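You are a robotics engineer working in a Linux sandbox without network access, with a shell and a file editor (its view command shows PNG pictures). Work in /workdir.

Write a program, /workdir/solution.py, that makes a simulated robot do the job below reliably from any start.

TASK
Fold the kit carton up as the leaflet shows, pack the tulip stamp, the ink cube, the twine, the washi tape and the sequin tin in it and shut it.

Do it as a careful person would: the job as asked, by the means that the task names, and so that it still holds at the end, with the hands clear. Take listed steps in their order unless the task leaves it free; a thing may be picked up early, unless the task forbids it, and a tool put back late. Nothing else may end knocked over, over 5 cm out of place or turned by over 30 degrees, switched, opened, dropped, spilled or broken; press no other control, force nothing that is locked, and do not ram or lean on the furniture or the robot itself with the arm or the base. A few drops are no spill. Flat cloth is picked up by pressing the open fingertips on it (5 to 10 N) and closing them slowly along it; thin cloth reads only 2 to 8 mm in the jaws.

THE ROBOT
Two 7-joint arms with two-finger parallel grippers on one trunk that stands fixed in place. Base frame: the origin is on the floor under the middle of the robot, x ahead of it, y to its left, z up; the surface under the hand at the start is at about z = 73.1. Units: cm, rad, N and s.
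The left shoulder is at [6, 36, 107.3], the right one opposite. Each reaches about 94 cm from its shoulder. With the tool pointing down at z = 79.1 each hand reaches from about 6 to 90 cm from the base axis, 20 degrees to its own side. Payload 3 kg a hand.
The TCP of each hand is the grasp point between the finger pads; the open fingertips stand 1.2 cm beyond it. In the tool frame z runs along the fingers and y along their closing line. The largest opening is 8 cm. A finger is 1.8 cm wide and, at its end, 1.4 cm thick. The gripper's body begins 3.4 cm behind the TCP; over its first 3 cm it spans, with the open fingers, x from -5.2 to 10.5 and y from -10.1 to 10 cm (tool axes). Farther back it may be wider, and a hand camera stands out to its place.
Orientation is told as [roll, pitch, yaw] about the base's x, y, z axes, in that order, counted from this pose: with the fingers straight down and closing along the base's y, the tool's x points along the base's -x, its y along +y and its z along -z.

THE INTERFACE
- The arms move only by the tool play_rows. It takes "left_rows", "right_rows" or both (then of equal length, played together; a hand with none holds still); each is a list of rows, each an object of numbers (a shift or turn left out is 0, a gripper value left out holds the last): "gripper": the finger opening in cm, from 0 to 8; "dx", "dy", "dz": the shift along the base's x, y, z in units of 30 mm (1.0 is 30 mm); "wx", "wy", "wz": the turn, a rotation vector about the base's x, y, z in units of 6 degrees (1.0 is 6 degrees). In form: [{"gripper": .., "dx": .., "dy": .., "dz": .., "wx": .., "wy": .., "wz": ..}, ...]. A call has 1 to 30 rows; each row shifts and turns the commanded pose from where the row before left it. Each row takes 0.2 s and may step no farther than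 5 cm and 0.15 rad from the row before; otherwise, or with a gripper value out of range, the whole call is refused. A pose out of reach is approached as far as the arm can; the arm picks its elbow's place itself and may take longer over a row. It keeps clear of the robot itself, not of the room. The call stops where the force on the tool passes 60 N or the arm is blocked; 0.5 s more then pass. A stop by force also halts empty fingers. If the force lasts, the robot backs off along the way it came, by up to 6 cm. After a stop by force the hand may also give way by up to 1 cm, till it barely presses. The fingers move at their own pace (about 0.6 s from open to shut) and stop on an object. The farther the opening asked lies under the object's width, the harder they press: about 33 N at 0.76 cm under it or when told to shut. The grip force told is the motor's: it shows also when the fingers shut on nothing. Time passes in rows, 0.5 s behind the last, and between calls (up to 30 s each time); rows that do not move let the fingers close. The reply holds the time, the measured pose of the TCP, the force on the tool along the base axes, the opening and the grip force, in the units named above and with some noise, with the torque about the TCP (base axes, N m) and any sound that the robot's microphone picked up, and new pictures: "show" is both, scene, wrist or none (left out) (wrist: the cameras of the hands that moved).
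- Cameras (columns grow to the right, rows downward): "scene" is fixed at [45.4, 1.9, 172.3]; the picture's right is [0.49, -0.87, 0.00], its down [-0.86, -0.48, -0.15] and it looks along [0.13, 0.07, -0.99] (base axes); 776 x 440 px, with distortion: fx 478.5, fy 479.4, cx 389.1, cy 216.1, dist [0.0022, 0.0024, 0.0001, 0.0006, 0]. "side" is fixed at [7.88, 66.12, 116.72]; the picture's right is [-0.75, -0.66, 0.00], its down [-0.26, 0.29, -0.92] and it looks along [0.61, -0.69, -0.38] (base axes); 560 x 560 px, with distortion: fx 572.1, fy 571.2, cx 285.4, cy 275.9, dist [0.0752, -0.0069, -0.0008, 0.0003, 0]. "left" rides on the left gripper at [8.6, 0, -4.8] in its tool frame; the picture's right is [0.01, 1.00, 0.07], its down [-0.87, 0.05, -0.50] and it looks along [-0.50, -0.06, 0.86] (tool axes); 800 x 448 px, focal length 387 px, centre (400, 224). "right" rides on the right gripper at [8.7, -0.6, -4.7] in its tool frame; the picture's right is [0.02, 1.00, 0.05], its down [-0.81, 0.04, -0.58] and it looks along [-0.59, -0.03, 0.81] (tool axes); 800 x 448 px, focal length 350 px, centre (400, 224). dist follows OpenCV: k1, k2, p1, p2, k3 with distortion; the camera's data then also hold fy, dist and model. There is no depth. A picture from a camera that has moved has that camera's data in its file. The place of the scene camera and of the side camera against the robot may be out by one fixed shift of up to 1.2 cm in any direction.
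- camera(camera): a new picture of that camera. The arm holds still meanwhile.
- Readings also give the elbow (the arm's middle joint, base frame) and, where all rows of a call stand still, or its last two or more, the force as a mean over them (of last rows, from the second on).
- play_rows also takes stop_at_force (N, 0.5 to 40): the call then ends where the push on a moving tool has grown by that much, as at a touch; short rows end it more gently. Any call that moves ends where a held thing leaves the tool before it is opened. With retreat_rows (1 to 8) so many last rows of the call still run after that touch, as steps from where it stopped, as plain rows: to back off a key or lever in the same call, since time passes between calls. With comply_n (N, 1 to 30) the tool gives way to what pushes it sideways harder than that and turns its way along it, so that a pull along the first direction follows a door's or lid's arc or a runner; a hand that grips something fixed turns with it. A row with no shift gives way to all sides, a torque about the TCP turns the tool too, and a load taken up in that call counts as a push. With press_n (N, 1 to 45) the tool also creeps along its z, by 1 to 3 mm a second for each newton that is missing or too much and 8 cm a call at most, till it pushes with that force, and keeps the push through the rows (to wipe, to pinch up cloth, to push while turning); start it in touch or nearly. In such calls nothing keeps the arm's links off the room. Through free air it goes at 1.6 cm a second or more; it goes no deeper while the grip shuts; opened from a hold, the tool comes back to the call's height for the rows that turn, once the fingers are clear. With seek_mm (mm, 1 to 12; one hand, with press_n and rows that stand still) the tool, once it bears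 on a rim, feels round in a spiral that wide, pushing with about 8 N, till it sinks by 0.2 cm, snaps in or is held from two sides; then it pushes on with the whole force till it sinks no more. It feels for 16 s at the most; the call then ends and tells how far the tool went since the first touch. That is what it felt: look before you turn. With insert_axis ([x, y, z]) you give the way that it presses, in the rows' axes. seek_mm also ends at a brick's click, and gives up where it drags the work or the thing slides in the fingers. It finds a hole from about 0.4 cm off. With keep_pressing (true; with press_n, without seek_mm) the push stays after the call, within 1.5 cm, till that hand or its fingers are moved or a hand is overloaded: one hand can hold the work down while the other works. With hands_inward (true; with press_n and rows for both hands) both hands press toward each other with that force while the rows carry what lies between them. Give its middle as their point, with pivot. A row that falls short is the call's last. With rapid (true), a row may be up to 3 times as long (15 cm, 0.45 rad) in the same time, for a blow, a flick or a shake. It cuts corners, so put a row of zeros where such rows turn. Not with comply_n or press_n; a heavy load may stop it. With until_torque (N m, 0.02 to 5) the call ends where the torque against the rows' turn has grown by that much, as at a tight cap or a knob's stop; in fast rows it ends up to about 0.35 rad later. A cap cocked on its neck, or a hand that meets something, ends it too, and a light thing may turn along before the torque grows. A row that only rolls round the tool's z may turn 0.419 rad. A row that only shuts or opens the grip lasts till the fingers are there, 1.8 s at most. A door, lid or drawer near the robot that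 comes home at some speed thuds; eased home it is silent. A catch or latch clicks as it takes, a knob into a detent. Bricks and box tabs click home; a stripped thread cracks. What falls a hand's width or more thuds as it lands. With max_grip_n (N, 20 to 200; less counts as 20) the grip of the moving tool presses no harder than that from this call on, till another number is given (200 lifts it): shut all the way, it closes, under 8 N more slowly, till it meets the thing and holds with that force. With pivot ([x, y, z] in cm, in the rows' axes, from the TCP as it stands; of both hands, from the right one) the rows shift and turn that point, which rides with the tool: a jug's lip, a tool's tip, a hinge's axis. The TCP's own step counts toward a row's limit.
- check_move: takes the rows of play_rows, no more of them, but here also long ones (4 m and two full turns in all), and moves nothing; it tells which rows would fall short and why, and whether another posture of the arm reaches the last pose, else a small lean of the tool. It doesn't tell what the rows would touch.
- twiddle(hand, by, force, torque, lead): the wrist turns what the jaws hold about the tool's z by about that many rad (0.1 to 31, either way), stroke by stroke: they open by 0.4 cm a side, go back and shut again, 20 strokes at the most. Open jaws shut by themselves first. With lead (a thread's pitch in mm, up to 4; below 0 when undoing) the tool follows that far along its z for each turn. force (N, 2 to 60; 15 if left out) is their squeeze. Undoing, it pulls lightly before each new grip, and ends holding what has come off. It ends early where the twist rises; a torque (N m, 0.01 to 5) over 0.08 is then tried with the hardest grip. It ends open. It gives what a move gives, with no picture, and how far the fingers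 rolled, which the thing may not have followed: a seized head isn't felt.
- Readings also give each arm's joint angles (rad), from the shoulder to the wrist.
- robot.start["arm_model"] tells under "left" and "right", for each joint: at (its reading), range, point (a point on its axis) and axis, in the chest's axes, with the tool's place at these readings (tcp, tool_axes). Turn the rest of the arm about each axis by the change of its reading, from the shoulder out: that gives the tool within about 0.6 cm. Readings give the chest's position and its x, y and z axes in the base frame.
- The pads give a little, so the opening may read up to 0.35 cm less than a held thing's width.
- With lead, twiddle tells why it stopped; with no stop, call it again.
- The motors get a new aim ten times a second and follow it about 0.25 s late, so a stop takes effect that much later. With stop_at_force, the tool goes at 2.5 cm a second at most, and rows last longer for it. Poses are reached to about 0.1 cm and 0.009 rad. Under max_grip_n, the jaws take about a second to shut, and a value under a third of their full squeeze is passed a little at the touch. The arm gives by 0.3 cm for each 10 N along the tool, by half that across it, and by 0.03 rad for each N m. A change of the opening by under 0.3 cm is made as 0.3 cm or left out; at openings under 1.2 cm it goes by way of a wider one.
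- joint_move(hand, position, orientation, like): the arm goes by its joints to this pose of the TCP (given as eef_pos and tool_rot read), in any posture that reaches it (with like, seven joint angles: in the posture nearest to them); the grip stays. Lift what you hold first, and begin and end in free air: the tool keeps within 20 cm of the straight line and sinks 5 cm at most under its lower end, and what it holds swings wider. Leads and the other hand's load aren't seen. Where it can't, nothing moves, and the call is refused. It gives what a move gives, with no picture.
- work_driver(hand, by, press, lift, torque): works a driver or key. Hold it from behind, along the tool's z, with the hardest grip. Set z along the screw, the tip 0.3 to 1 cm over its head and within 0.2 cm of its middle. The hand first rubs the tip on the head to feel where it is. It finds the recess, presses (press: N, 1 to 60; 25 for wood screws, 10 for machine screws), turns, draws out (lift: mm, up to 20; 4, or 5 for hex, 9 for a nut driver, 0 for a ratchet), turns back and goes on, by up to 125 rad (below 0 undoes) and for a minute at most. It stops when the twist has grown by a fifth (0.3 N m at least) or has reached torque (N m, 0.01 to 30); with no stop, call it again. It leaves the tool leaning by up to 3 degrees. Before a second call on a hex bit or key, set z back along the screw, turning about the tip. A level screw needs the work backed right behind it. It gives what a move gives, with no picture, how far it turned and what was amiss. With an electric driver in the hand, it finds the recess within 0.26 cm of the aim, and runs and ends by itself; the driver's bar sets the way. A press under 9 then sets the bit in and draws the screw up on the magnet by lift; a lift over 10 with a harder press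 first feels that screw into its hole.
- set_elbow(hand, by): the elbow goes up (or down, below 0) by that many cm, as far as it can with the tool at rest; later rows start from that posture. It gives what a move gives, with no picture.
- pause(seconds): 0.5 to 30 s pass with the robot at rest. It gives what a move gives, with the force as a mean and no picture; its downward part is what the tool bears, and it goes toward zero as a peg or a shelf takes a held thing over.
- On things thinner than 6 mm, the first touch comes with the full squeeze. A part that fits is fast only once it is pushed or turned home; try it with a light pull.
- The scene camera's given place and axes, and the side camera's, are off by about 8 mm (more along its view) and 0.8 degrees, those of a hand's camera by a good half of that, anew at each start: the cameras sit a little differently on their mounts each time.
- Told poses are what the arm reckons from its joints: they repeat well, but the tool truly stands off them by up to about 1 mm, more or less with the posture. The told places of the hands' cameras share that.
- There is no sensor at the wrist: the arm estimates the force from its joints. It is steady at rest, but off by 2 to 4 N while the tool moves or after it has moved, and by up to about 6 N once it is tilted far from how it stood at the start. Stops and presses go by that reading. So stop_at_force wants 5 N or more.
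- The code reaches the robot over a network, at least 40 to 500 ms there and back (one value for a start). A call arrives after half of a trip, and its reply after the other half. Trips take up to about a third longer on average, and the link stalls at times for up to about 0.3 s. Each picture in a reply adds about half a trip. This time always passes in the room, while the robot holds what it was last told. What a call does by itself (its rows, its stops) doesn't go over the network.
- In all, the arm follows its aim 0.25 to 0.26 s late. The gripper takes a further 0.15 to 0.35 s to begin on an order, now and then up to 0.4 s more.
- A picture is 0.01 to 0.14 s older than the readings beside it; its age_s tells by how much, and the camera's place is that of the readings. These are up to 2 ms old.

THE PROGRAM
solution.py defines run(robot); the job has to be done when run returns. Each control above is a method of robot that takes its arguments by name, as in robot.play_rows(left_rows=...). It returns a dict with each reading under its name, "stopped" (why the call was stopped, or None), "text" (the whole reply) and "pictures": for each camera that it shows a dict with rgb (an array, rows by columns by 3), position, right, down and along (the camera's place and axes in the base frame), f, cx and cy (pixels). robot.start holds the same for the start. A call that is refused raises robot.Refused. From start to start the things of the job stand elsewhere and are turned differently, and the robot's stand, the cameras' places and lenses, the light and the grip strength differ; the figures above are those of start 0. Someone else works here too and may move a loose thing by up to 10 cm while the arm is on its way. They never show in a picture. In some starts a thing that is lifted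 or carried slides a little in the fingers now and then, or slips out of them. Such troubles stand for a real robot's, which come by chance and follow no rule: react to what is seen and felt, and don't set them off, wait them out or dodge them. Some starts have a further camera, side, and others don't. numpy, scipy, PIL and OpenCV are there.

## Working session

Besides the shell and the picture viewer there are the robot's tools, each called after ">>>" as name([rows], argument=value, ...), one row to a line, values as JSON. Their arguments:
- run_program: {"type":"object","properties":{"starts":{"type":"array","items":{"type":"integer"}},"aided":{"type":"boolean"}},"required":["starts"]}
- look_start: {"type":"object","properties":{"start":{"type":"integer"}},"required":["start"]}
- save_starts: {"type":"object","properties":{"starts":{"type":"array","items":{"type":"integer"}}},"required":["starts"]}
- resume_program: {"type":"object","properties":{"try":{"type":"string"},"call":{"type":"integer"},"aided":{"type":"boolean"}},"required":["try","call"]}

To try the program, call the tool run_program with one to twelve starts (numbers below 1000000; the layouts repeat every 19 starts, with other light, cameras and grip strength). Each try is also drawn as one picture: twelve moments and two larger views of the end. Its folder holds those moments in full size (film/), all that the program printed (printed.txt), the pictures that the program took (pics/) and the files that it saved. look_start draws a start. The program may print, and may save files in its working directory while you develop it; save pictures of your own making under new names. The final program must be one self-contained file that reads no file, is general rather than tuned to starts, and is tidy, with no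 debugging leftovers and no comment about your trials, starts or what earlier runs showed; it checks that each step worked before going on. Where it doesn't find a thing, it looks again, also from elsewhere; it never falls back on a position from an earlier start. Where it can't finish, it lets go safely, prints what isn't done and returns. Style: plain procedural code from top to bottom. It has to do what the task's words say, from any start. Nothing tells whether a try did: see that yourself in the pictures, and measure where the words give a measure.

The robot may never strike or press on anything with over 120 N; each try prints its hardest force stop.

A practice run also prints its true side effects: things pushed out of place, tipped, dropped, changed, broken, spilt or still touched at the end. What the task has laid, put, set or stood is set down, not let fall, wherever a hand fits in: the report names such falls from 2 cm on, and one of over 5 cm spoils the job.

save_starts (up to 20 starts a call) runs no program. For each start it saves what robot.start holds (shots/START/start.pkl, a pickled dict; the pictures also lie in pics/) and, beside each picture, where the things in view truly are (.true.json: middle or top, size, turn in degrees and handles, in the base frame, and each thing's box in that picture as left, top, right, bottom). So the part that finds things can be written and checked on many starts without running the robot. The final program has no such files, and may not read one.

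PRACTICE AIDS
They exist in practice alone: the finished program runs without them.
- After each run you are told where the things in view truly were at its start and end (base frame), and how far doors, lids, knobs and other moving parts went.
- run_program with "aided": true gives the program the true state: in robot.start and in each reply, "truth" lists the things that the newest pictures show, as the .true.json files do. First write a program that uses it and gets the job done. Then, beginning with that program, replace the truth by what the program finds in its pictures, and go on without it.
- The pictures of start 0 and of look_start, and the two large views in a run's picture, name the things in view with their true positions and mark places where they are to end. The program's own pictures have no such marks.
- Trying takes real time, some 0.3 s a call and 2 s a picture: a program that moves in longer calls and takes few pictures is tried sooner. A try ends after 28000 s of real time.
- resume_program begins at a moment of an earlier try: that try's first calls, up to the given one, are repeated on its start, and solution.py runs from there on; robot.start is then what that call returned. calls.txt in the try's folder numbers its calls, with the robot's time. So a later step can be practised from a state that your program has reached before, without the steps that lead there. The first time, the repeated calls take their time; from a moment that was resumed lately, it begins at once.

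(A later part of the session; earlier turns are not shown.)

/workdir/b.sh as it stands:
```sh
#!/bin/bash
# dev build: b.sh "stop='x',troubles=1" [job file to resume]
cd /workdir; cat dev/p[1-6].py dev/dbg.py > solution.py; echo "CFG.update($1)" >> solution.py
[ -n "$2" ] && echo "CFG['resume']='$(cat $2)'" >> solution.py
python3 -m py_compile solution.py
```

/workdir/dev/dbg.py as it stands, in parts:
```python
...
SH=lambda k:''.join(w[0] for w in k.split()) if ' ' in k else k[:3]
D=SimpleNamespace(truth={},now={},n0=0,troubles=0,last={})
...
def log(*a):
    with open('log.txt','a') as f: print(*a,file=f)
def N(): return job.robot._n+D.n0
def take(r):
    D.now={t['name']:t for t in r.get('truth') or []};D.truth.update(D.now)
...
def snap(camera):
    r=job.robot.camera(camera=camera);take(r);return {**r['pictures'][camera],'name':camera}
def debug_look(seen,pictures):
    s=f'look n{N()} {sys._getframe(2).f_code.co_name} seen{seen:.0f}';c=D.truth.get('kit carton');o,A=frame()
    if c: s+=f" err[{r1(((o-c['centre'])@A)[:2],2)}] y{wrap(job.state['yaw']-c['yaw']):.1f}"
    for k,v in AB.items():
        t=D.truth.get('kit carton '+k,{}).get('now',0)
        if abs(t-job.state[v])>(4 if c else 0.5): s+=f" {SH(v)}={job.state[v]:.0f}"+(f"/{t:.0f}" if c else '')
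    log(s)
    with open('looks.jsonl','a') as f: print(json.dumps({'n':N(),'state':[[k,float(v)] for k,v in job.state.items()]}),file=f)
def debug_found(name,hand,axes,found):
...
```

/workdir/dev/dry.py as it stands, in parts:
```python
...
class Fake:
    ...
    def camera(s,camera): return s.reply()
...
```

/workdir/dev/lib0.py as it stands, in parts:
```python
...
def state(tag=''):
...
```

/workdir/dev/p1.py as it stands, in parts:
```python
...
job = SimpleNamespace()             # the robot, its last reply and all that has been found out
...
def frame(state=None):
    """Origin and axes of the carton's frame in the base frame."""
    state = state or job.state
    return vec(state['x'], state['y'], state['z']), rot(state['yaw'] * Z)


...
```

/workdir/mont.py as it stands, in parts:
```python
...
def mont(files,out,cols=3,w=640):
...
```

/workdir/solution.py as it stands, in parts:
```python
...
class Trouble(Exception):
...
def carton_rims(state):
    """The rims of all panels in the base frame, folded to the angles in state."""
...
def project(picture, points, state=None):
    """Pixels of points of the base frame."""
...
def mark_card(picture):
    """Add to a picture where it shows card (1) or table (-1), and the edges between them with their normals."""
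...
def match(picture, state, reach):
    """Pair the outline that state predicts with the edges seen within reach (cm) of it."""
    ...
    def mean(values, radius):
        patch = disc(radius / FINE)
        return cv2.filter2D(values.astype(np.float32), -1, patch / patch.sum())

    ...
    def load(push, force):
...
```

>>> run_program(starts=[51,57], aided=true)

```text
start 51: the program ran to its end; ended at 1626 s after 611 calls; force stops 0; side effects: none; picture: runs/046_start51/film.png
truly, at the start (base frame, cm): kit carton middle [57.2, -1.3, 73.4], turned -9.0 degrees; tulip stamp middle [81.4, 0.3, 74.3], turned 153.0 degrees; kit carton inside top [57.3, -1.1, 73.6], turned -9.0 degrees; ink cube middle [78.8, 13.1, 74.2], turned -39.0 degrees; twine middle [71.6, -18.4, 74.3], turned -81.0 degrees; washi tape middle [80.9, -32.5, 74.1], turned 16.0 degrees; sequin tin middle [77.4, -5.0, 74.2], turned -159.0 degrees; kit carton right lid wing middle [70.2, 19.3, 73.4], turned to 0.0 degrees (shut 90.0, open 0.0); kit carton lid middle [60.6, 20.4, 73.4], turned to 0.0 degrees (shut 90.0, open 0.0); kit carton lid flap middle [62.1, 30.5, 73.4], turned to 0.0 degrees (shut 90.0, open 0.0); kit carton back wall middle [58.9, 9.8, 73.4], turned to -0.0 degrees (shut 90.0, open 0.0); kit carton right back ear middle [69.5, 8.2, 73.4], turned to 0.0 degrees (shut 90.0, open 0.0); kit carton left lid wing middle [51.0, 22.2, 73.4], turned to 0.0 degrees (shut 90.0, open 0.0); kit carton left back ear middle [48.4, 11.4, 73.4], turned to 0.0 degrees (shut 90.0, open 0.0); kit carton right side middle [67.8, -2.9, 73.4], turned to -0.0 degrees (shut 90.0, open 0.0); kit carton inner wall middle [54.7, -18.0, 73.4], turned to 0.0 degrees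 (shut 90.0, open 0.0)
truly, at the end (base frame, cm): kit carton middle [55.7, -15.2, 73.4], turned 1.0 degrees; tulip stamp middle [50.7, -15.2, 74.6], turned 178.0 degrees; kit carton inside top [55.7, -15.0, 73.6], turned 1.0 degrees; ink cube middle [55.7, -15.2, 74.5], turned 0.0 degrees; twine middle [55.6, -20.0, 74.6], turned -21.0 degrees; washi tape middle [60.7, -15.2, 74.4], turned -1.0 degrees; sequin tin middle [55.1, -9.9, 74.5], turned -81.0 degrees; model tulip middle [51.6, -47.4, 76.9], turned -105.0 degrees; model desk top middle [47.0, -62.8, 73.8], turned -100.0 degrees; model drawer unit middle [54.3, -63.5, 76.1], turned -35.0 degrees; model window wall middle [62.7, -45.8, 79.6], turned -15.0 degrees; model clock wall middle [64.8, -51.0, 79.6], turned -15.0 degrees; wall rack middle [59.9, -46.7, 74.6], turned -105.0 degrees; model book chest middle [45.5, -76.7, 74.8], turned -100.0 degrees; kit carton wall top middle [55.8, -23.6, 78.6], turned to 86.7 degrees (shut 90.0, open 0.0); kit carton left front ear middle [50.6, -23.6, 76.0], turned to 89.6 degrees (shut 90.0, open 0.0)
truly, parts that move: kit carton right lid wing turns from 90 (shut) to 0 (open) degrees: 0 at the start, 0 to 162.5 on the way, 94 at the end; kit carton lid turns from 90 (shut) to 0 (open) degrees: 0 at the start, -2.8 to 92.2 on the way, 92.2 at the end; kit carton lid flap turns from 90 (shut) to 0 (open) degrees: 0 at the start, 0 to 102.6 on the way, 87.5 at the end; kit carton back wall turns from 90 (shut) to 0 (open) degrees: -0 at the start, -0.1 to 90.5 on the way, 87.5 at the end; kit carton right back ear turns from 90 (shut) to 0 (open) degrees: 0 at the start, -39 to 154.4 on the way, 89.4 at the end; kit carton left lid wing turns from 90 (shut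) to 0 (open) degrees: 0 at the start, 0 to 165.5 on the way, 98.4 at the end; kit carton left back ear turns from 90 (shut) to 0 (open) degrees: 0 at the start, -63.3 to 151.4 on the way, 89.5 at the end; kit carton right side turns from 90 (shut) to 0 (open) degrees: -0 at the start, -0 to 149.4 on the way, 89.2 at the end
pack: not all things are in the carton
The carton is folded, packed and shut.

start 57: the program ran to its end; ended at 1291 s after 469 calls; force stops 0; side effects: none; picture: runs/046_start57/film.png
truly, at the start (base frame, cm): kit carton middle [57.8, 1.0, 73.3], turned -15.0 degrees; tulip stamp middle [80.3, -19.2, 74.1], turned 31.0 degrees; kit carton inside top [57.8, 1.2, 73.4], turned -15.0 degrees; ink cube middle [83.8, 30.2, 74.0], turned -174.0 degrees; twine middle [68.0, 35.1, 74.4], turned -81.0 degrees; washi tape middle [76.5, 0.9, 74.1], turned 75.0 degrees; sequin tin middle [74.4, 20.3, 74.3], turned -117.0 degrees; model window wall middle [72.2, -33.1, 79.4], turned -4.0 degrees; kit carton left lid wing middle [54.0, 25.0, 73.3], turned to 0.0 degrees (shut 90.0, open 0.0); kit carton right front ear middle [65.3, -12.6, 73.3], turned to 0.0 degrees (shut 90.0, open 0.0); model tulip middle [61.7, -37.7, 76.7], turned -94.0 degrees; kit carton lid flap middle [65.9, 32.1, 73.3], turned to -0.0 degrees (shut 90.0, open 0.0); kit carton inner wall middle [53.5, -15.4, 73.3], turned to 0.0 degrees (shut 90.0, open 0.0); kit carton wall top middle [54.2, -12.6, 73.3], turned to 0.0 degrees (shut 90.0, open 0.0); model clock wall middle [75.2, -38.6, 79.4], turned -4.0 degrees; kit carton front wall middle [54.9, -9.8, 73.3], turned to -0.0 degrees (shut 90.0, open 0.0)
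truly, at the end (base frame, cm): kit carton middle [52.2, -22.1, 73.3], turned 5.0 degrees; tulip stamp middle [80.3, -19.2, 74.1], turned 31.0 degrees; kit carton inside top [52.2, -21.9, 73.4], turned 5.0 degrees; ink cube middle [83.8, 30.2, 74.0], turned -174.0 degrees; twine middle [75.3, 38.1, 74.2], turned -81.0 degrees; washi tape middle [76.5, 0.9, 74.1], turned 75.0 degrees; sequin tin middle [81.0, 35.5, 74.0], turned -132.0 degrees; kit carton right back ear middle [56.7, -13.1, 75.9], turned to 85.9 degrees (shut 90.0, open 0.0); kit carton left back ear middle [46.2, -14.4, 75.8], turned to 91.6 degrees (shut 90.0, open 0.0); kit carton right side middle [60.4, -21.3, 75.8], turned to 88.9 degrees (shut 90.0, open 0.0); kit carton back wall middle [51.2, -10.9, 73.7], turned to 9.1 degrees (shut 90.0, open 0.0); kit carton left side middle [44.1, -22.8, 75.8], turned to 89.9 degrees (shut 90.0, open 0.0); kit carton wall top middle [53.0, -30.4, 78.4], turned to 82.8 degrees (shut 90.0, open 0.0); kit carton inner wall middle [52.9, -30.0, 75.9], turned to 96.3 degrees (shut 90.0, open 0.0); kit carton front wall middle [53.0, -30.7, 75.8], turned to 89.5 degrees (shut 90.0, open 0.0); kit carton right front ear middle [58.2, -29.9, 75.9], turned to 89.6 degrees (shut 90.0, open 0.0)
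truly, parts that move: kit carton left lid wing turns from 90 (shut) to 0 (open) degrees: 0 at the start, 0 to 163.6 on the way, 97.8 at the end; kit carton right front ear turns from 90 (shut) to 0 (open) degrees: 0 at the start, -27.9 to 152.6 on the way, 89.6 at the end; kit carton lid flap turns from 90 (shut) to 0 (open) degrees: -0 at the start, -0.1 to 101.4 on the way, 58.8 at the end; kit carton inner wall turns from 90 (shut) to 0 (open) degrees: 0 at the start, 0 to 98.7 on the way, 96.3 at the end; kit carton wall top turns from 90 (shut) to 0 (open) degrees: 0 at the start, 0 to 96.9 on the way, 82.8 at the end; kit carton front wall turns from 90 (shut) to 0 (open) degrees: -0 at the start, -0 to 91.4 on the way, 89.5 at the end; kit carton right side turns from 90 (shut) to 0 (open) degrees: 0 at the start, 0 to 146.8 on the way, 88.9 at the end; kit carton left back ear turns from 90 (shut) to 0 (open) degrees: 0 at the start, -55.5 to 153.5 on the way, 91.6 at the end
raise_back: the back stands at only 2 degrees
raise_back: the back stands at only 9 degrees
```

```bash
cd /workdir; grep -v "^  " runs/046_start51/log.txt | cut -c1-150 | tail -n +9
```

```text
look n75 raise_sides seen100 err[0.04,-0.13] y0.0
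look n81 break_crease seen117 err[0.09,0.01] y0.2
look n92 break_crease seen120 err[-0.00,-0.05] y0.2
look n97 break_crease seen76 err[0.01,-0.14] y-0.5
look n108 break_crease seen71 err[0.09,-0.14] y-0.4
look n116 fold_over seen125 err[0.08,0.08] y0.6
look n124 fold_over seen138 err[0.02,-0.02] y-0.3 ns=87/93 nfe=-27/-34 nbe=-28/-35
look n133 require seen137 err[0.04,-0.19] y0.4
STEP 3 fold_front_ears n139 t355 at 55.43,-5.60,358.37,73.24
look n143 fold_front_ears seen165 err[0.06,-0.15] y0.4
look n147 fold_front_ears seen146 err[0.08,-0.13] y0.4
look n154 fold_front_ears seen95 err[0.02,-0.15] y0.2
look n163 require seen172 err[0.02,-0.11] y0.4
STEP 4 fold_back_ears n168 t448 at 55.52,-5.51,358.44,73.24
look n172 fold_back_ears seen166 err[0.03,-0.11] y0.4
look n176 fold_back_ears seen155 err[0.09,0.07] y0.7
look n183 fold_back_ears seen150 err[-0.00,-0.01] y0.3
look n192 require seen157 err[0.03,-0.02] y0.1
STEP 5 raise_front n197 t542 at 55.63,-5.52,358.14,73.24
look n201 raise_front seen134 err[-0.03,-0.01] y0.5
look n206 break_crease seen154 err[-0.01,0.01] y0.6
look n216 break_crease seen159 err[0.02,0.09] y0.6
look n225 require seen172 err[-0.22,0.03] y-0.3
STEP 6 lock_front n229 t626 at 55.58,-5.56,358.67,73.24
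look n233 lock_front seen209 err[-0.09,0.05] y-0.4
look n237 lock_front seen206 err[-0.08,0.06] y-0.4
look n253 require seen117 err[-0.07,-0.16] y-0.3 fs=89/81 top=82/87 inn=98/93
STEP 7 slide_tray n257 t694 at 55.92,-5.66,358.74,73.24
look n260 slide_tray seen153 err[0.03,-0.11] y-0.3 top=82/87 inn=98/93
look n267 slide_tray seen139 err[0.05,-0.18] y0.1 top=82/86 inn=98/93
STEP 8 raise_back n269 t720 at 55.16,-14.98,0.13,73.24
look n273 hold_front_wall seen177 err[0.06,-0.08] y-0.1 ffe=84/90 top=82/86 inn=98/93
look n277 raise_back seen132 err[0.09,0.23] y0.3 ffe=84/90 top=82/86 inn=98/93
look n287 require seen170 err[-0.01,-0.00] y-0.0 ffe=84/90 top=82/87 inn=98/93 bac=37/-0
STEP 9 fold_wings n292 t780 at 55.19,-14.80,-0.01,73.24
look n295 hold_front_wall seen172 err[0.02,-0.01] y-0.0 ffe=84/90 top=82/87 inn=98/93 bac=38/-0
look n310 fold_wings seen105 err[0.03,-0.03] y-0.1 nfe=84/90 ffe=84/90 top=81/87 inn=98/93
look n315 break_crease seen107 err[0.09,0.15] y0.2 nfe=84/90 top=81/87 inn=98/93
look n325 break_crease seen106 err[0.09,0.14] y0.1 nfe=84/90 top=81/87 inn=98/93
look n329 break_crease seen103 err[0.10,0.09] y-0.1 nfe=84/90 top=81/87 inn=98/93
look n339 break_crease seen103 err[-0.02,0.14] y-0.5 nfe=84/90 top=80/87 inn=98/93
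look n344 break_crease seen100 err[-0.09,0.23] y-0.3 nfe=84/90 ffe=85/90 top=80/87 inn=98/93
look n354 break_crease seen104 err[-0.08,0.21] y0.1 nfe=84/90 top=80/87 inn=98/93
look n363 break_crease seen104 err[-0.07,0.23] y0.0 nfe=84/90 top=79/87 inn=98/93
look n372 break_crease seen104 err[-0.06,0.24] y-0.1 nfe=84/90 top=79/87 inn=98/93
look n374 require seen106 err[-0.04,0.24] y-0.1 nfe=84/90 top=79/87 inn=98/93
look n382 fold_over seen110 err[-0.06,0.16] y-0.1 nfe=84/90 top=78/87 inn=98/93 bac=0/4
look n392 fold_over seen137 err[0.00,0.14] y-0.6 nfe=84/90 top=78/87 inn=98/93 bac=0/5 nw=87/99
look n402 require seen121 err[0.02,0.36] y0.3 nfe=81/90 ffe=81/90 top=78/87 inn=98/93 bac=0/6 nw=93/99 fw=91/97
STEP 10 fold_flap n408 t1034 at 55.42,-14.54,0.33,73.24
look n412 hold_front_wall seen190 err[-0.03,-0.01] y0.2 nfe=85/90 ffe=84/90 top=78/87 inn=98/93 bac=0/6 fw=93/97
look n417 fold_over seen128 err[0.03,-0.49] y-0.0 nfe=85/90 ffe=84/90 top=78/87 inn=98/93 bac=0/6 nw=87/99 fw=85/97
look n426 require seen156 err[0.07,0.32] y0.1 nfe=85/90 ffe=84/90 top=78/87 inn=98/92 bac=0/6 nw=87/99 fw=90/97 fla=52/60
STEP 11 raise_back n430 t1093 at 55.47,-14.58,0.08,73.24
look n434 hold_front_wall seen195 err[0.02,-0.01] y0.1 nfe=85/90 ffe=85/90 top=78/87 inn=98/92 bac=0/11 nw=88/99 fw=90/97 fla=48/60
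look n438 raise_back seen135 err[0.12,-0.07] y0.3 nfe=85/90 ffe=85/90 top=78/87 inn=98/92 bac=0/11 nw=86/99 fw=86/97 fla=73/60
look n448 require seen226 err[-0.03,-0.04] y0.1 nfe=85/90 ffe=84/90 top=78/87 inn=98/92 bac=34/11 nw=88/99 fw=92/97 fla=75/60
STEP 12 pack n453 t1154 at 55.47,-14.84,0.05,73.24
found n455 ink cube left yaw-38 lean0 ink :0.90/0.07
found n470 tulip stamp left yaw-15 lean18 tuli:0.85/0.05 sequ:0.83/0.05
found n483 tulip stamp left yaw-15 lean0 tuli:0.87/0.07 sequ:0.93/0.14
found n498 sequin tin right yaw15 lean0 twin:0.57/0.16 sequ:0.96/0.16
found n513 twine right yaw15 lean0 wash:0.51/0.36 twin:0.94/0.07 sequ:0.50/34.16
found n528 washi tape right yaw0 lean0 wash:0.92/0.22
found n541 all right yaw0 lean0 ink :0.81/0.13 tuli:0.89/0.12 twin:0.77/0.04 sequ:0.95/0.09
TROUBLE n563 not all things are in the carton
STEP 12 pack n563 t1488 at 55.47,-14.84,0.05,73.24
found n565 washi tape right yaw15 lean0 wash:0.92/0.15
found n578 all right yaw0 lean0 wash:0.94/0.08 ink :0.74/0.13 tuli:0.90/0.12 twin:0.77/0.11 sequ:0.94/0.09
STEP 13 shut n580 t1545 at 55.47,-14.84,0.05,73.24
look n583 shut seen201 err[0.04,-0.01] y0.3 nfe=85/90 ffe=85/90 top=78/87 inn=98/92
look n609 require seen128 err[-0.06,-0.28] y-0.4 fro=94/89 top=77/87 inn=98/92
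END 612 1626.1
```

View /workdir/runs/046_start51/film.png

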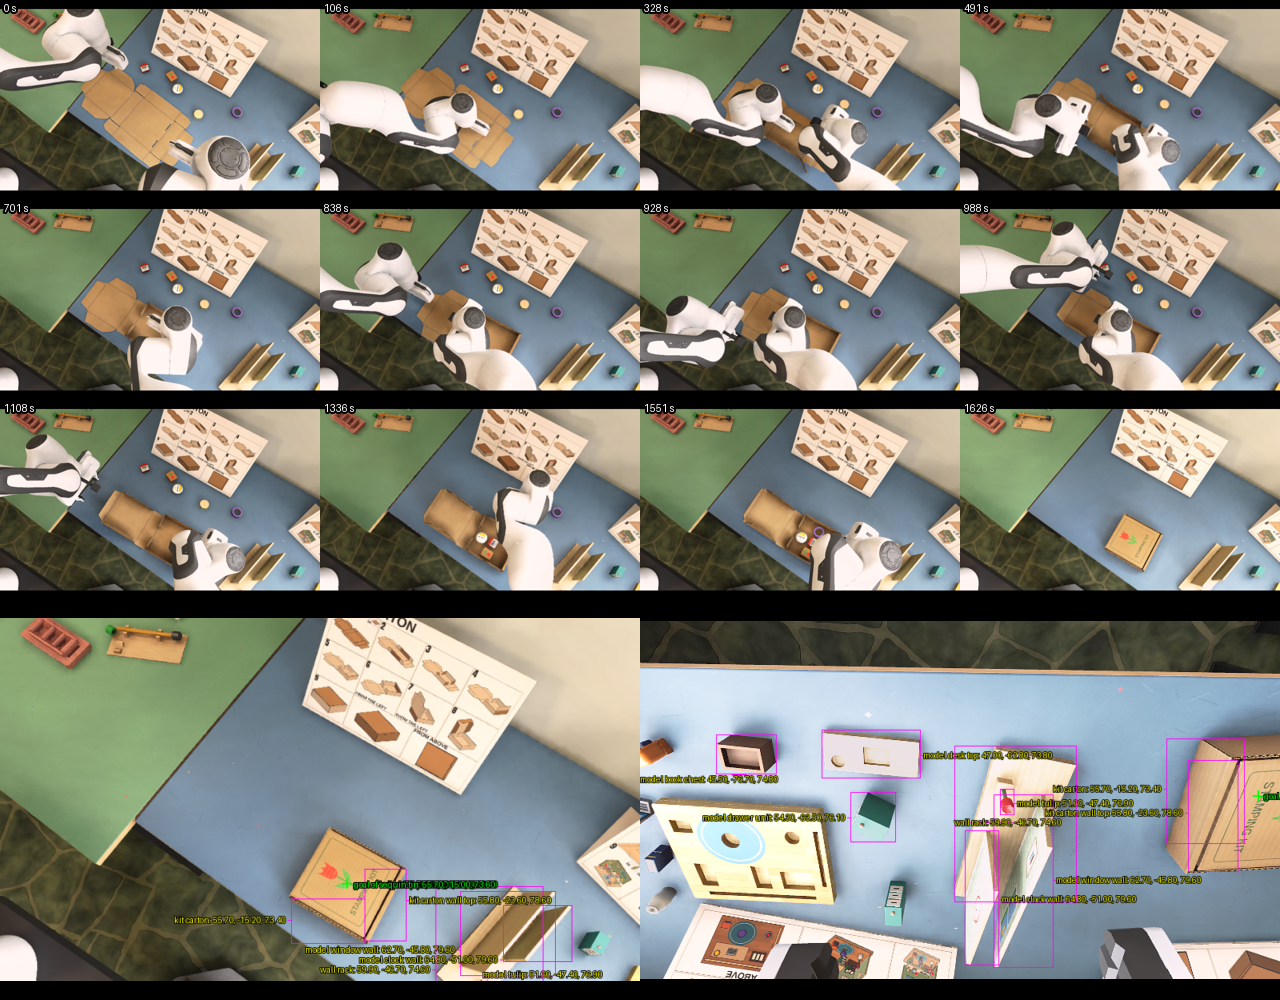

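```bash
cd /workdir && python3 - <<'E'
import re
s=open('dev/dbg.py').read()
s=s.replace("""    r=job.robot.camera(camera=camera);take(r);return {**r['pictures'][camera],'name':camera}""","""    r=job.robot.camera(camera=camera);take(r);return {**r['pictures'][camera],'name':camera,'truth':D.now}""")
s=s.replace("""c=D.truth.get('kit carton');o,A=frame()
    if c: s+=f" err""","""T={k:v for p in pictures for k,v in p['truth'].items()};c=T.get('kit carton');o,A=frame()
    if c: s+=f" err""")
s=s.replace("""        t=D.truth.get('kit carton '+k,{}).get('now',0)
        if abs(t-job.state[v])>(4 if c else 0.5): s+=f" {SH(v)}={job.state[v]:.0f}"+(f"/{t:.0f}" if c else '')""","""        t=T.get('kit carton '+k,{}).get('now')
        if t is not None and abs(t-job.state[v])>(10 if v in('top','inner') else 7): s+=f" !{SH(v)}={job.state[v]:.0f}/{t:.0f}"
        elif abs(job.state[v]-D.last.get(v+'_',0))>5: s+=f" {SH(v)}={job.state[v]:.0f}";D.last[v+'_']=job.state[v]""")
open('dev/dbg.py','w').write(s)
E
L=runs/046_start57/log.txt; grep -E "^STEP|TROUB" $L | cut -c1-80; awk '/STEP 8/{f=1} /STEP 9/{f=0} /STEP 11/{f=1} f' $L | grep -v "park\|travel" | sed 's/raise_back/rb/g; s/hold_front_wall/hfw/g' | cut -c1-200 | head -48
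```

```text
STEP 0 survey n3 t8 at 0.00,0.00,0.00,73.00
STEP 1 lay_out n41 t125 at 57.74,0.89,345.12,73.09
STEP 2 raise_sides n83 t246 at 52.98,4.18,361.66,73.09
STEP 3 fold_front_ears n153 t420 at 53.13,4.07,360.86,73.09
STEP 4 fold_back_ears n182 t518 at 53.10,4.15,361.02,73.09
STEP 5 raise_front n211 t619 at 53.20,4.07,361.06,73.09
STEP 6 lock_front n243 t709 at 53.19,4.07,361.12,73.09
STEP 7 slide_tray n271 t782 at 53.09,3.74,360.96,73.09
STEP 8 raise_back n283 t810 at 52.73,-4.70,0.33,73.09
STEP 9 fold_wings n307 t876 at 52.75,-4.67,0.05,73.09
STEP 10 fold_flap n406 t1116 at 52.58,-4.40,-0.44,73.09
STEP 11 raise_back n428 t1174 at 52.70,-4.83,-0.69,73.09
TROUBLE n446 the back stands at only 2 degrees
STEP 11 raise_back n452 t1242 at 52.75,-6.29,-0.97,73.09
TROUBLE n470 the back stands at only 9 degrees
STEP 8 rb n283 t810 at 52.73,-4.70,0.33,73.09
look n287 hfw seen233 err[0.02,-0.05] y0.3 ffe=94/90
  n288 t823 hfw:1106<rb:1115 L[-0.18,37.88,13.86] F[-0,-2,-0] g7.97 R[0.18,-9.39,7.13] F[1,-2,0] g8.0 C[-0.0,0.0,0.2] y-0 t0
  n289 t826 hfw:1107<rb:1115 L[-0.21,37.87,13.92] F[0,-2,-0] g7.97 R[0.33,-9.38,6.39] F[-1,-1,20] g8.0 C[0.2,0.0,0.2] y-0 t0
look n291 rb seen149 err[-0.04,0.15] y0.2 ffe=94/90
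  n292 t829 rb:1117 L[-0.09,37.97,3.98] F[2,-5,0] g7.97 R[0.24,-9.57,6.39] F[0,-1,19] g8.0 C[0.0,-0.1,0.2] y-0 t0
  n293 t831 rb:1118 L[-0.13,37.98,3.99] F[2,-5,0] g7.97 R[0.24,-11.12,6.25] F[0,-1,16] g8.0 C[0.0,-0.5,2.6] y-0 t16 top=82
  n294 t833 rb:1119 L[-0.18,32.92,3.98] F[-0,-5,1] g7.97 R[0.24,-11.14,6.24] F[0,-1,16] g8.0 C[0.0,-0.5,2.6] y-0 t17 inn=96
  n295 t835 rb:1120 L[-0.19,32.95,3.97] F[-0,-5,1] g7.97 R[0.26,-9.66,6.38] F[-1,-3,21] g8.0 C[0.0,-0.1,0.3] y-0 t1 lid=6
  n296 t840 rb:1121 L[-0.21,5.88,23.94] F[-0,-3,0] g7.97 R[0.32,-9.64,6.40] F[1,-2,20] g8.0 C[0.1,-0.0,0.4] y-0 t2 lid=11 fla=2
  n297 t850 dwell:406<rb:1122 L[-0.22,5.90,23.95] F[0,-3,0] g7.97 R[0.33,-9.63,6.40] F[2,-2,20] g8.0 C[0.1,-0.0,0.4] y-0 t1
  n298 t854 rb:1124 L[-0.20,38.45,9.13] F[-1,-3,-1] g7.97 R[0.33,-9.52,6.39] F[2,-0,20] g8.0 C[0.1,-0.0,0.2] y-0 t0
  n299 t857 lift:461<rb:1126 L[-0.16,38.45,9.13] F[1,-3,0] g7.97 R[0.01,-9.64,16.02] F[1,2,-1] g8.0 C[-0.1,-0.1,0.2] y-0 t0 lid=-0
look n301 require seen221 err[-0.05,-0.07] y0.1 ffe=94/90 bac=39/-0
STEP 11 rb n428 t1174 at 52.70,-4.83,-0.69,73.09
look n432 hfw seen239 err[0.03,-0.01] y-0.4 nfe=84/90 ffe=84/90 top=76/83 bac=0/13 nw=87/98 fw=87/96 fla=99/59
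  n433 t1187 hfw:1106<rb:1115 L[0.24,37.92,13.98] F[1,-2,1] g8.0 R[0.01,-9.64,7.07] F[2,-2,-0] g8.0 C[-0.0,0.0,0.2] y0 t0
  n434 t1190 hfw:1107<rb:1115 L[0.22,37.91,13.99] F[1,-2,1] g8.0 R[0.26,-9.62,6.30] F[-2,-3,17] g8.0 C[0.2,0.1,0.2] y0 t0
look n436 rb seen206 err[0.03,0.78] y-0.4 ns=84/90 nfe=84/90 ffe=84/90 fro=81/90 top=76/83 bac=0/13 nw=86/98 fw=86/96 fla=90/59
  n437 t1194 rb:1117 L[0.05,37.69,3.68] F[0,-5,1] g8.0 R[0.07,-10.50,6.30] F[0,-2,17] g8.0 C[-0.0,-0.8,0.2] y0 t0
  n438 t1196 rb:1118 L[0.07,37.67,3.68] F[0,-5,1] g8.0 R[-0.15,-12.19,5.53] F[0,1,5] g8.0 C[-0.2,-1.0,5.0] y0 t34
  n439 t1198 rb:1119 L[0.06,28.66,3.64] F[1,-2,2] g8.0 R[-0.16,-12.18,5.52] F[1,1,5] g8.0 C[-0.2,-1.0,4.9] y0 t33
  n440 t1200 rb:1120 L[0.06,28.68,3.64] F[1,-2,2] g8.0 R[-0.11,-10.51,5.59] F[1,-3,4] g8.0 C[-0.1,0.7,4.8] y0 t32
  n441 t1205 rb:1121 L[0.08,7.00,19.47] F[-1,-4,-0] g8.0 R[-0.16,-10.53,5.49] F[1,-2,-0] g8.0 C[-0.2,-1.3,6.5] y0 t48 bac=34 lid=2
  n442 t1215 dwell:406<rb:1122 L[0.08,6.99,19.47] F[-1,-4,-0] g8.0 R[-0.16,-10.51,5.50] F[1,-2,-0] g8.0 C[-0.2,-1.3,6.5] y0 t48
  n443 t1220 rb:1124 L[0.02,38.75,8.97] F[1,-3,-2] g8.0 R[-0.15,-10.48,5.56] F[1,-1,-1] g8.0 C[-0.2,-1.2,6.4] y-1 t47
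  n444 t1222 lift:461<rb:1126 L[0.05,38.67,8.95] F[1,-3,-1] g8.0 R[-0.17,-10.55,16.05] F[1,-0,-0] g8.0 C[-0.1,-2.5,0.2] y-1 t0 lid=-2
look n446 require seen265 err[-0.05,0.01] y0.0 nfe=85/90 ffe=84/90 top=75/83 bac=2/34 fla=90/59
TROUBLE n446 the back stands at only 2 degrees
  n447 t1226 lift:461<let_go:1239 L[-0.19,41.16,17.93] F[1,-6,-2] g8.0 R[0.05,-8.07,16.02] F[1,0,-0] g8.0 C[0.0,-0.0,0.2] y-0 t0
STEP 11 rb n452 t1242 at 52.75,-6.29,-0.97,73.09
look n456 hfw seen265 err[-0.05,-0.00] y0.0 nfe=84/90 ffe=84/90 top=75/83 fla=91/59
  n457 t1255 hfw:1106<rb:1115 L[0.06,38.00,14.00] F[2,-1,0] g8.0 R[0.10,-9.64,7.20] F[1,0,0] g8.0 C[0.0,0.0,0.2] y-0 t0
  n458 t1257 hfw:1107<rb:1115 L[0.04,38.01,14.01] F[2,-1,0] g8.0 R[0.20,-9.65,6.34] F[-2,1,18] g8.0 C[0.1,0.0,0.2] y-0 t0
look n460 rb seen173 err[-0.02,-0.03] y-0.1 nfe=83/90 ffe=84/90 top=75/83 fla=86/59
  n461 t1261 rb:1117 L[0.05,37.57,3.81] F[1,-4,-1] g8.0 R[0.10,-9.63,6.34] F[-1,0,17] g8.0 C[0.0,0.0,0.2] y0 t0
  n462 t1263 rb:1118 L[0.05,37.57,3.79] F[1,-4,-1] g8.0 R[0.12,-11.34,5.70] F[-0,-2,4] g8.0 C[0.0,-0.2,4.7] y0 t32
  n463 t1265 rb:1119 L[0.08,28.60,3.74] F[2,-5,1] g8.0 R[0.12,-11.33,5.69] F[-0,-2,4] g8.0 C[0.0,-0.2,4.7] y0 t32
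  n464 t1267 rb:1120 L[0.08,28.59,3.74] F[2,-5,1] g8.0 R[0.01,-9.70,5.58] F[1,-2,4] g8.0 C[-0.1,1.4,5.0] y0 t34
  n465 t1272 rb:1121 L[0.09,6.90,19.54] F[-1,-5,-0] g8.0 R[-0.01,-9.66,5.53] F[2,-2,2] g8.0 C[-0.2,-4.1,5.9] y0 t42 bac=34 lid=2
  n466 t1282 dwell:406<rb:1122 L[0.09,6.91,19.52] F[-1,-5,-0] g8.0 R[-0.01,-9.66,5.53] F[2,-2,2] g8.0 C[-0.2,-6.0,5.5] y0 t38
  n467 t1287 rb:1124 L[0.00,38.65,9.03] F[0,-6,0] g8.0 R[-0.01,-9.66,5.53] F[2,-1,1] g8.0 C[-0.4,-15.8,0.2] y6 t0 bac=9
  n468 t1290 lift:461<rb:1126 L[0.00,38.63,9.03] F[0,-5,-1] g8.0 R[-0.08,-9.63,16.04] F[2,0,-1] g8.0 C[-0.4,-15.8,0.2] y6 t0
look n470 require seen136 err[0.06,1.46] y0.5 ns=111/90 nfe=83/90 ffe=84/90 top=75/83 fla=89/59
TROUBLE n470 the back stands at only 9 degrees
```

```bash
cd /workdir && cat dev/remap.py | head -30; ls runs/046_start57/pics | tail -12; tail -3 runs/046_start57/calls.txt | cut -c1-200; cat mont.py
```

```text
# redo the table map of a run's job file from its saved pictures
import sys,glob,os
exec(open('solution.py').read())
def pic(f):
    p=json.load(open(f[:-4]+'.json'));p={k:np.array(v) if isinstance(v,list) else v for k,v in p.items()};p['rgb']=cv2.imread(f)[...,::-1].copy();p['name']=f[:-4].split('_')[-1];return p
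if __name__=='__main__':
  for d in sys.argv[1:]:
    i,n,J=pickle.loads(zlib.decompress(base64.b64decode(open(glob.glob(d+'/job01*')[0]).read())));vars(job).update(J)
    F=sorted(f for f in glob.glob(d+'/pics/*.png') if '/000_' not in f)[:9];map_table([pic(f) for f in F])
    for thing in job.things.values(): job.bare |= np.linalg.norm(PLAN - thing.at, axis=-1) < 4
    o='jobs/'+d.split('_')[-1];os.makedirs(o,exist_ok=True);open(o+'/j.b64','wb').write(base64.b64encode(zlib.compress(pickle.dumps((i,n,vars(job))))))
493_right.json
493_right.png
494_scene.json
494_scene.png
497_left.json
497_left.png
498_scene.json
498_scene.png
507_right.json
507_right.png
508_scene.json
508_scene.png
467 1289.8 s play_rows
468 1290.2 s camera
469 1290.7 s camera
import sys,cv2,numpy as np
def mont(files,out,cols=3,w=640):
    ims=[]
    for f in files:
        im=cv2.imread(f) if isinstance(f,str) else f
        if im is None: continue
        s=w/im.shape[1]; im=cv2.resize(im,None,fx=s,fy=s,interpolation=cv2.INTER_AREA if s<1 else cv2.INTER_CUBIC)
        if isinstance(f,str): cv2.putText(im,f[-28:],(4,14),0,0.45,(0,255,255),1)
        ims.append(im)
    h=max(i.shape[0] for i in ims); w=max(i.shape[1] for i in ims)
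    rows=(len(ims)+cols-1)//cols
    M=np.zeros((rows*h,cols*w,3),np.uint8)
    for k,i in enumerate(ims): M[k//cols*h:k//cols*h+i.shape[0],k%cols*w:k%cols*w+i.shape[1]]=i
    cv2.imwrite(out,M)
if __name__=='__main__':
    mont(sys.argv[4:],sys.argv[1],int(sys.argv[2]),int(sys.argv[3]))
```

```bash
cd /workdir && export OMP_NUM_THREADS=1 OPENBLAS_NUM_THREADS=1 && python3 - <<'E'
s=open('dev/dbg.py').read()
s=s.replace("""print(json.dumps({'n':N(),'state':""","""print(json.dumps({'n':N(),'who':sys._getframe(2).f_code.co_name,'truth':T,'state':""")
open('dev/dbg.py','w').write(s)
E
cat > dev/rv.py <<'E'
# view a run's looks: rv.py RUN n n ... -> v/o.png
import sys,glob,os
sys.path.insert(0,'/workdir');from mont import mont
exec(open('/workdir/solution.py').read())
def pic(f):
    p=json.load(open(f[:-4]+'.json'));p={k:np.array(v) if isinstance(v,list) else v for k,v in p.items()};p['rgb']=cv2.imread(f)[...,::-1].copy();p['name']=f[:-4].split('_')[-1];return p
def cams(d):
    C=[int(l.split()[0]) for l in open(d+'/calls.txt') if l.split()[-1]=='camera'];F=sorted((f for f in glob.glob(d+'/pics/*.png') if '/000_' not in f),key=lambda f:int(os.path.basename(f).split('_')[0]))
    return dict(zip(C[::-1],F[::-1]))
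def looks(d):
    F=cams(d);L={}
    for l in open(d+'/looks.jsonl'):
        l=json.loads(l);l['state']={tuple(k) if isinstance(k,list) else k:v for k,v in l['state']};l['files']=[F[k] for k in sorted(F) if k<l['n']][-2:];L[l['n']]=l
    return L
def overlay(p,state,crop=True):
    job.state=state
    if 'edges' not in p: mark_card(p)
    k=3 if p['name']=='scene' else 1;im=cv2.resize(p['rgb'][...,::-1],None,fx=k,fy=k,interpolation=cv2.INTER_CUBIC);px=project(p,carton_rims(state),state)
    face,index,found,normals,w=match(p,state,.2)
    for q,ww in zip(px[face,index],w): cv2.circle(im,tuple(np.round((q+.5)*k*8).astype(int).tolist()),12,(0,255,0) if ww>0 else (0,0,255),-1,cv2.LINE_AA,3)
    if k>1: c=np.clip((px[0].mean(0)*k).astype(int)-(400,224),0,None);im=im[c[1]:c[1]+448,c[0]:c[0]+800]
    return im
if __name__=='__main__':
    L=looks(sys.argv[1]);mont([overlay(pic(f),L[int(n)]['state']) for n in sys.argv[2:] for f in L[int(n)]['files']],'/workdir/v/o.png',2,700)
E
./b.sh "" && python3 dev/rv.py runs/046_start57 301 432 436 456
```

```text
(no output)
```

View /workdir/v/o.png

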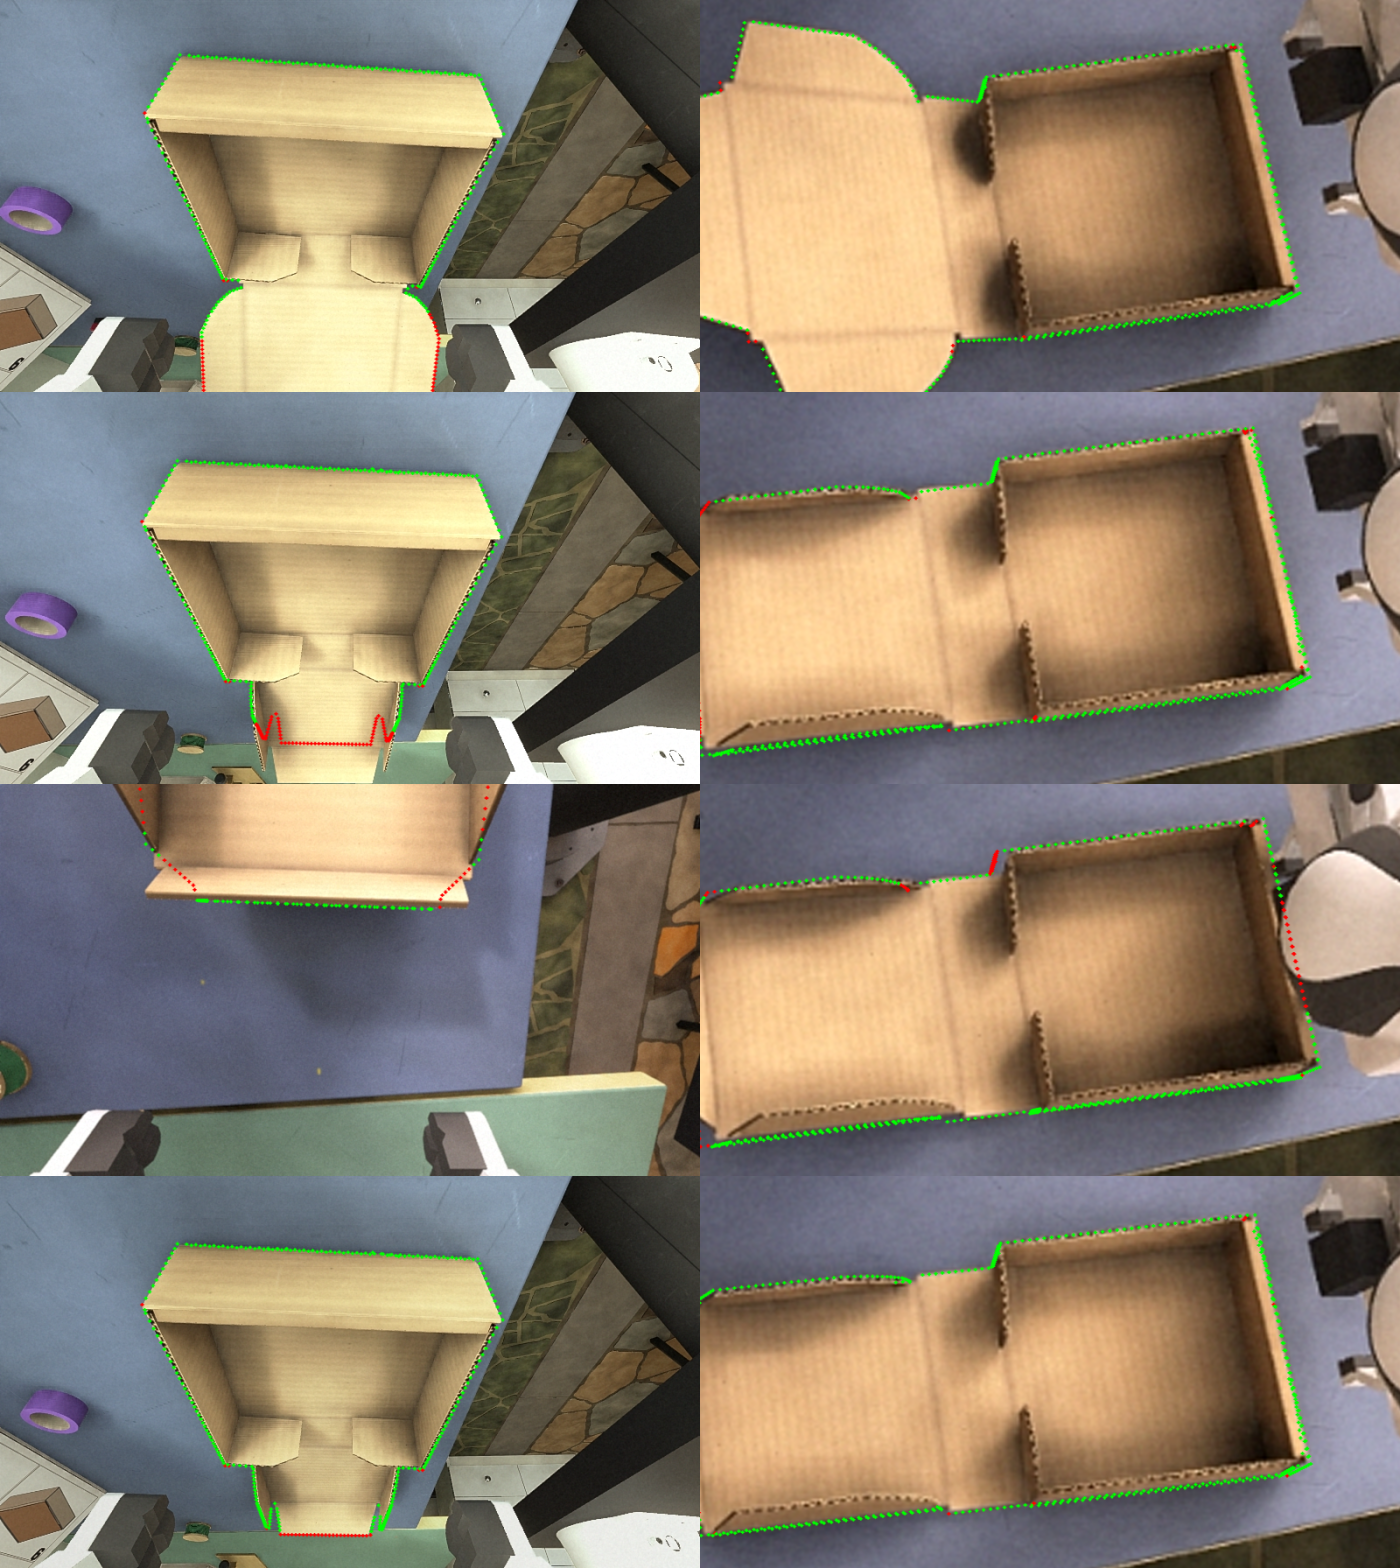

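```bash
cd /workdir && cat > lg.sh <<'E'
#!/bin/bash
# lg.sh RUN from to [L|R]: per-call lines, one hand only
awk -v a=$2 -v b=$3 '{for(i=1;i<=4;i++) if($i~/^n[0-9]+$/){n=substr($i,2)+0;break}} n>=a&&n<=b' runs/$1*/log.txt | grep -v "<park\|park:" | sed -E 's/ t[0-9]+ / /; s/<[a-z_]+:[0-9]+//; s/ y-?0 t0//' | case "$4" in L) sed -E 's/ R\[[^]]*\] F\[[^]]*\] g[0-9.-]+//';; R) sed -E 's/ L\[[^]]*\] F\[[^]]*\] g[0-9.-]+//';; *) cat;; esac | cut -c1-190
E
chmod +x lg.sh; ./lg.sh 046_start51 326 374 L | grep -v "^look"; python3 mont.py v/o.png 1 800 $(python3 - <<'E'
import sys;sys.argv=['x'];sys.path.insert(0,'dev')
from rv import *
F=cams('runs/046_start51');print(F[max(k for k in F if k<541)])
E
)
```

```text
  n326 fold_wings:1155 L[12.02,35.97,13.96] F[-0,-1,1] g0.0 C[-0.1,-0.1,0.8] y-0 t4
  n327 break_crease:891 L[14.36,26.23,12.36] F[-2,-2,0] g0.0 C[-0.1,-0.1,0.8] y-0 t4
  n330 break_crease:896 L[14.33,26.28,2.29] F[-1,-1,0] g0.0 C[-0.1,-0.1,0.8] y0 t4
  n331 load:882 L[13.21,26.27,1.51] F[2,-2,2] g0.0 C[-0.1,-0.1,0.8] y0 t4
  n332 load:888 L[12.99,26.43,1.53] F[11,-1,-0] g0.0 C[0.0,0.0,0.8] y0 t4
  n333 break_crease:898 L[12.42,26.52,3.36] F[11,0,-0] g0.0 C[0.1,0.0,0.8] y1 t4 fw=26
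  n334 break_crease:899 L[14.37,26.24,1.83] F[-0,-2,0] g0.0 C[0.1,0.0,0.8] y1 t4 fw=8
  n335 load:882 L[13.00,26.27,1.50] F[6,-1,1] g0.0 C[0.1,0.0,0.8] y1 t4
  n336 break_crease:901 L[11.59,26.27,4.14] F[5,-2,-0] g0.0 C[0.1,0.0,0.8] y1 t4 fw=49
  n337 break_crease:904 L[14.40,26.29,12.27] F[1,-1,2] g0.0 C[0.1,0.0,0.8] y1 t4 fw=22
  n340 fold_wings:1157 L[12.02,35.98,13.99] F[1,-1,-1] g0.0 C[0.0,-0.1,0.8] y1 t4
  n341 fold_wings:1155 L[-12.03,35.99,13.93] F[0,-2,-2] g0.0 C[0.0,-0.1,0.8] y1 t4
  n342 break_crease:891 L[-14.38,26.26,12.34] F[-1,-1,-0] g0.0 C[0.0,-0.1,0.8] y1 t4
  n345 break_crease:896 L[-14.31,26.29,2.29] F[0,-2,1] g0.0 C[0.1,-0.2,0.8] y0 t4
  n346 load:882 L[-13.35,26.28,1.30] F[-7,1,2] g0.0 C[0.1,-0.2,0.8] y0 t4
  n347 load:888 L[-13.34,26.27,1.30] F[-13,1,4] g0.0 C[0.1,-0.2,0.8] y0 t4
  n348 break_crease:898 L[-12.60,26.32,3.02] F[-7,1,-3] g0.0 C[0.1,-0.2,0.8] y-1 t4 nw=20
  n349 break_crease:899 L[-14.33,26.31,1.84] F[0,-1,1] g0.0 C[0.1,-0.2,0.8] y-1 t4 nw=4
  n350 load:882 L[-13.36,26.26,1.32] F[-8,0,2] g0.0 C[0.1,-0.2,0.8] y-1 t4
  n351 break_crease:901 L[-11.68,26.24,4.10] F[-1,-1,0] g0.0 C[0.1,-0.2,0.8] y-1 t4
  n352 break_crease:904 L[-14.36,26.25,12.25] F[-1,-2,0] g0.0 C[0.1,-0.2,0.8] y-1 t4
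  n355 break_crease:896 L[-14.41,26.26,2.26] F[-0,-2,-0] g0.0 C[0.1,-0.2,0.8] y-0 t4
  n356 load:882 L[-13.24,26.31,1.44] F[-9,1,7] g0.0 C[0.1,-0.2,0.8] y-0 t4
  n357 break_crease:898 L[-12.81,26.32,2.99] F[-6,1,-4] g0.0 C[0.1,-0.2,0.8] y-0 t4 nw=25
  n358 break_crease:899 L[-14.35,26.27,1.78] F[-0,-2,0] g0.0 C[0.1,-0.2,0.8] y-0 t4 nw=8
  n359 load:882 L[-13.56,26.23,1.42] F[-6,-1,5] g0.0 C[0.1,-0.2,0.8] y-0 t4
  n360 break_crease:901 L[-11.97,26.22,4.11] F[-0,-2,0] g0.0 C[0.1,-0.2,0.8] y-0 t4
  n361 break_crease:904 L[-14.44,26.28,12.27] F[-1,-3,1] g0.0 C[0.1,-0.2,0.8] y-0 t4
  n364 break_crease:896 L[-14.39,26.27,2.22] F[-0,-0,0] g0.0 C[0.1,-0.2,0.8] y-0 t4
  n365 load:882 L[-13.65,26.22,1.42] F[-18,-0,12] g0.0 C[0.1,-0.2,0.8] y-0 t4
  n366 break_crease:898 L[-12.81,26.26,2.98] F[-5,-1,-4] g0.0 C[0.1,-0.2,0.8] y-0 t4 nw=24
  n367 break_crease:899 L[-14.35,26.27,1.76] F[-1,-3,2] g0.0 C[0.1,-0.2,0.8] y-0 t4 nw=8
  n368 load:882 L[-13.65,26.25,1.40] F[-8,-3,6] g0.0 C[0.1,-0.2,0.8] y-0 t4
  n369 break_crease:901 L[-12.26,26.28,4.05] F[-8,1,0] g0.0 C[0.1,-0.2,0.8] y-0 t4 nw=38
  n370 break_crease:904 L[-14.43,26.31,12.20] F[-1,-3,0] g0.0 C[0.1,-0.2,0.8] y-0 t4 nw=14
```

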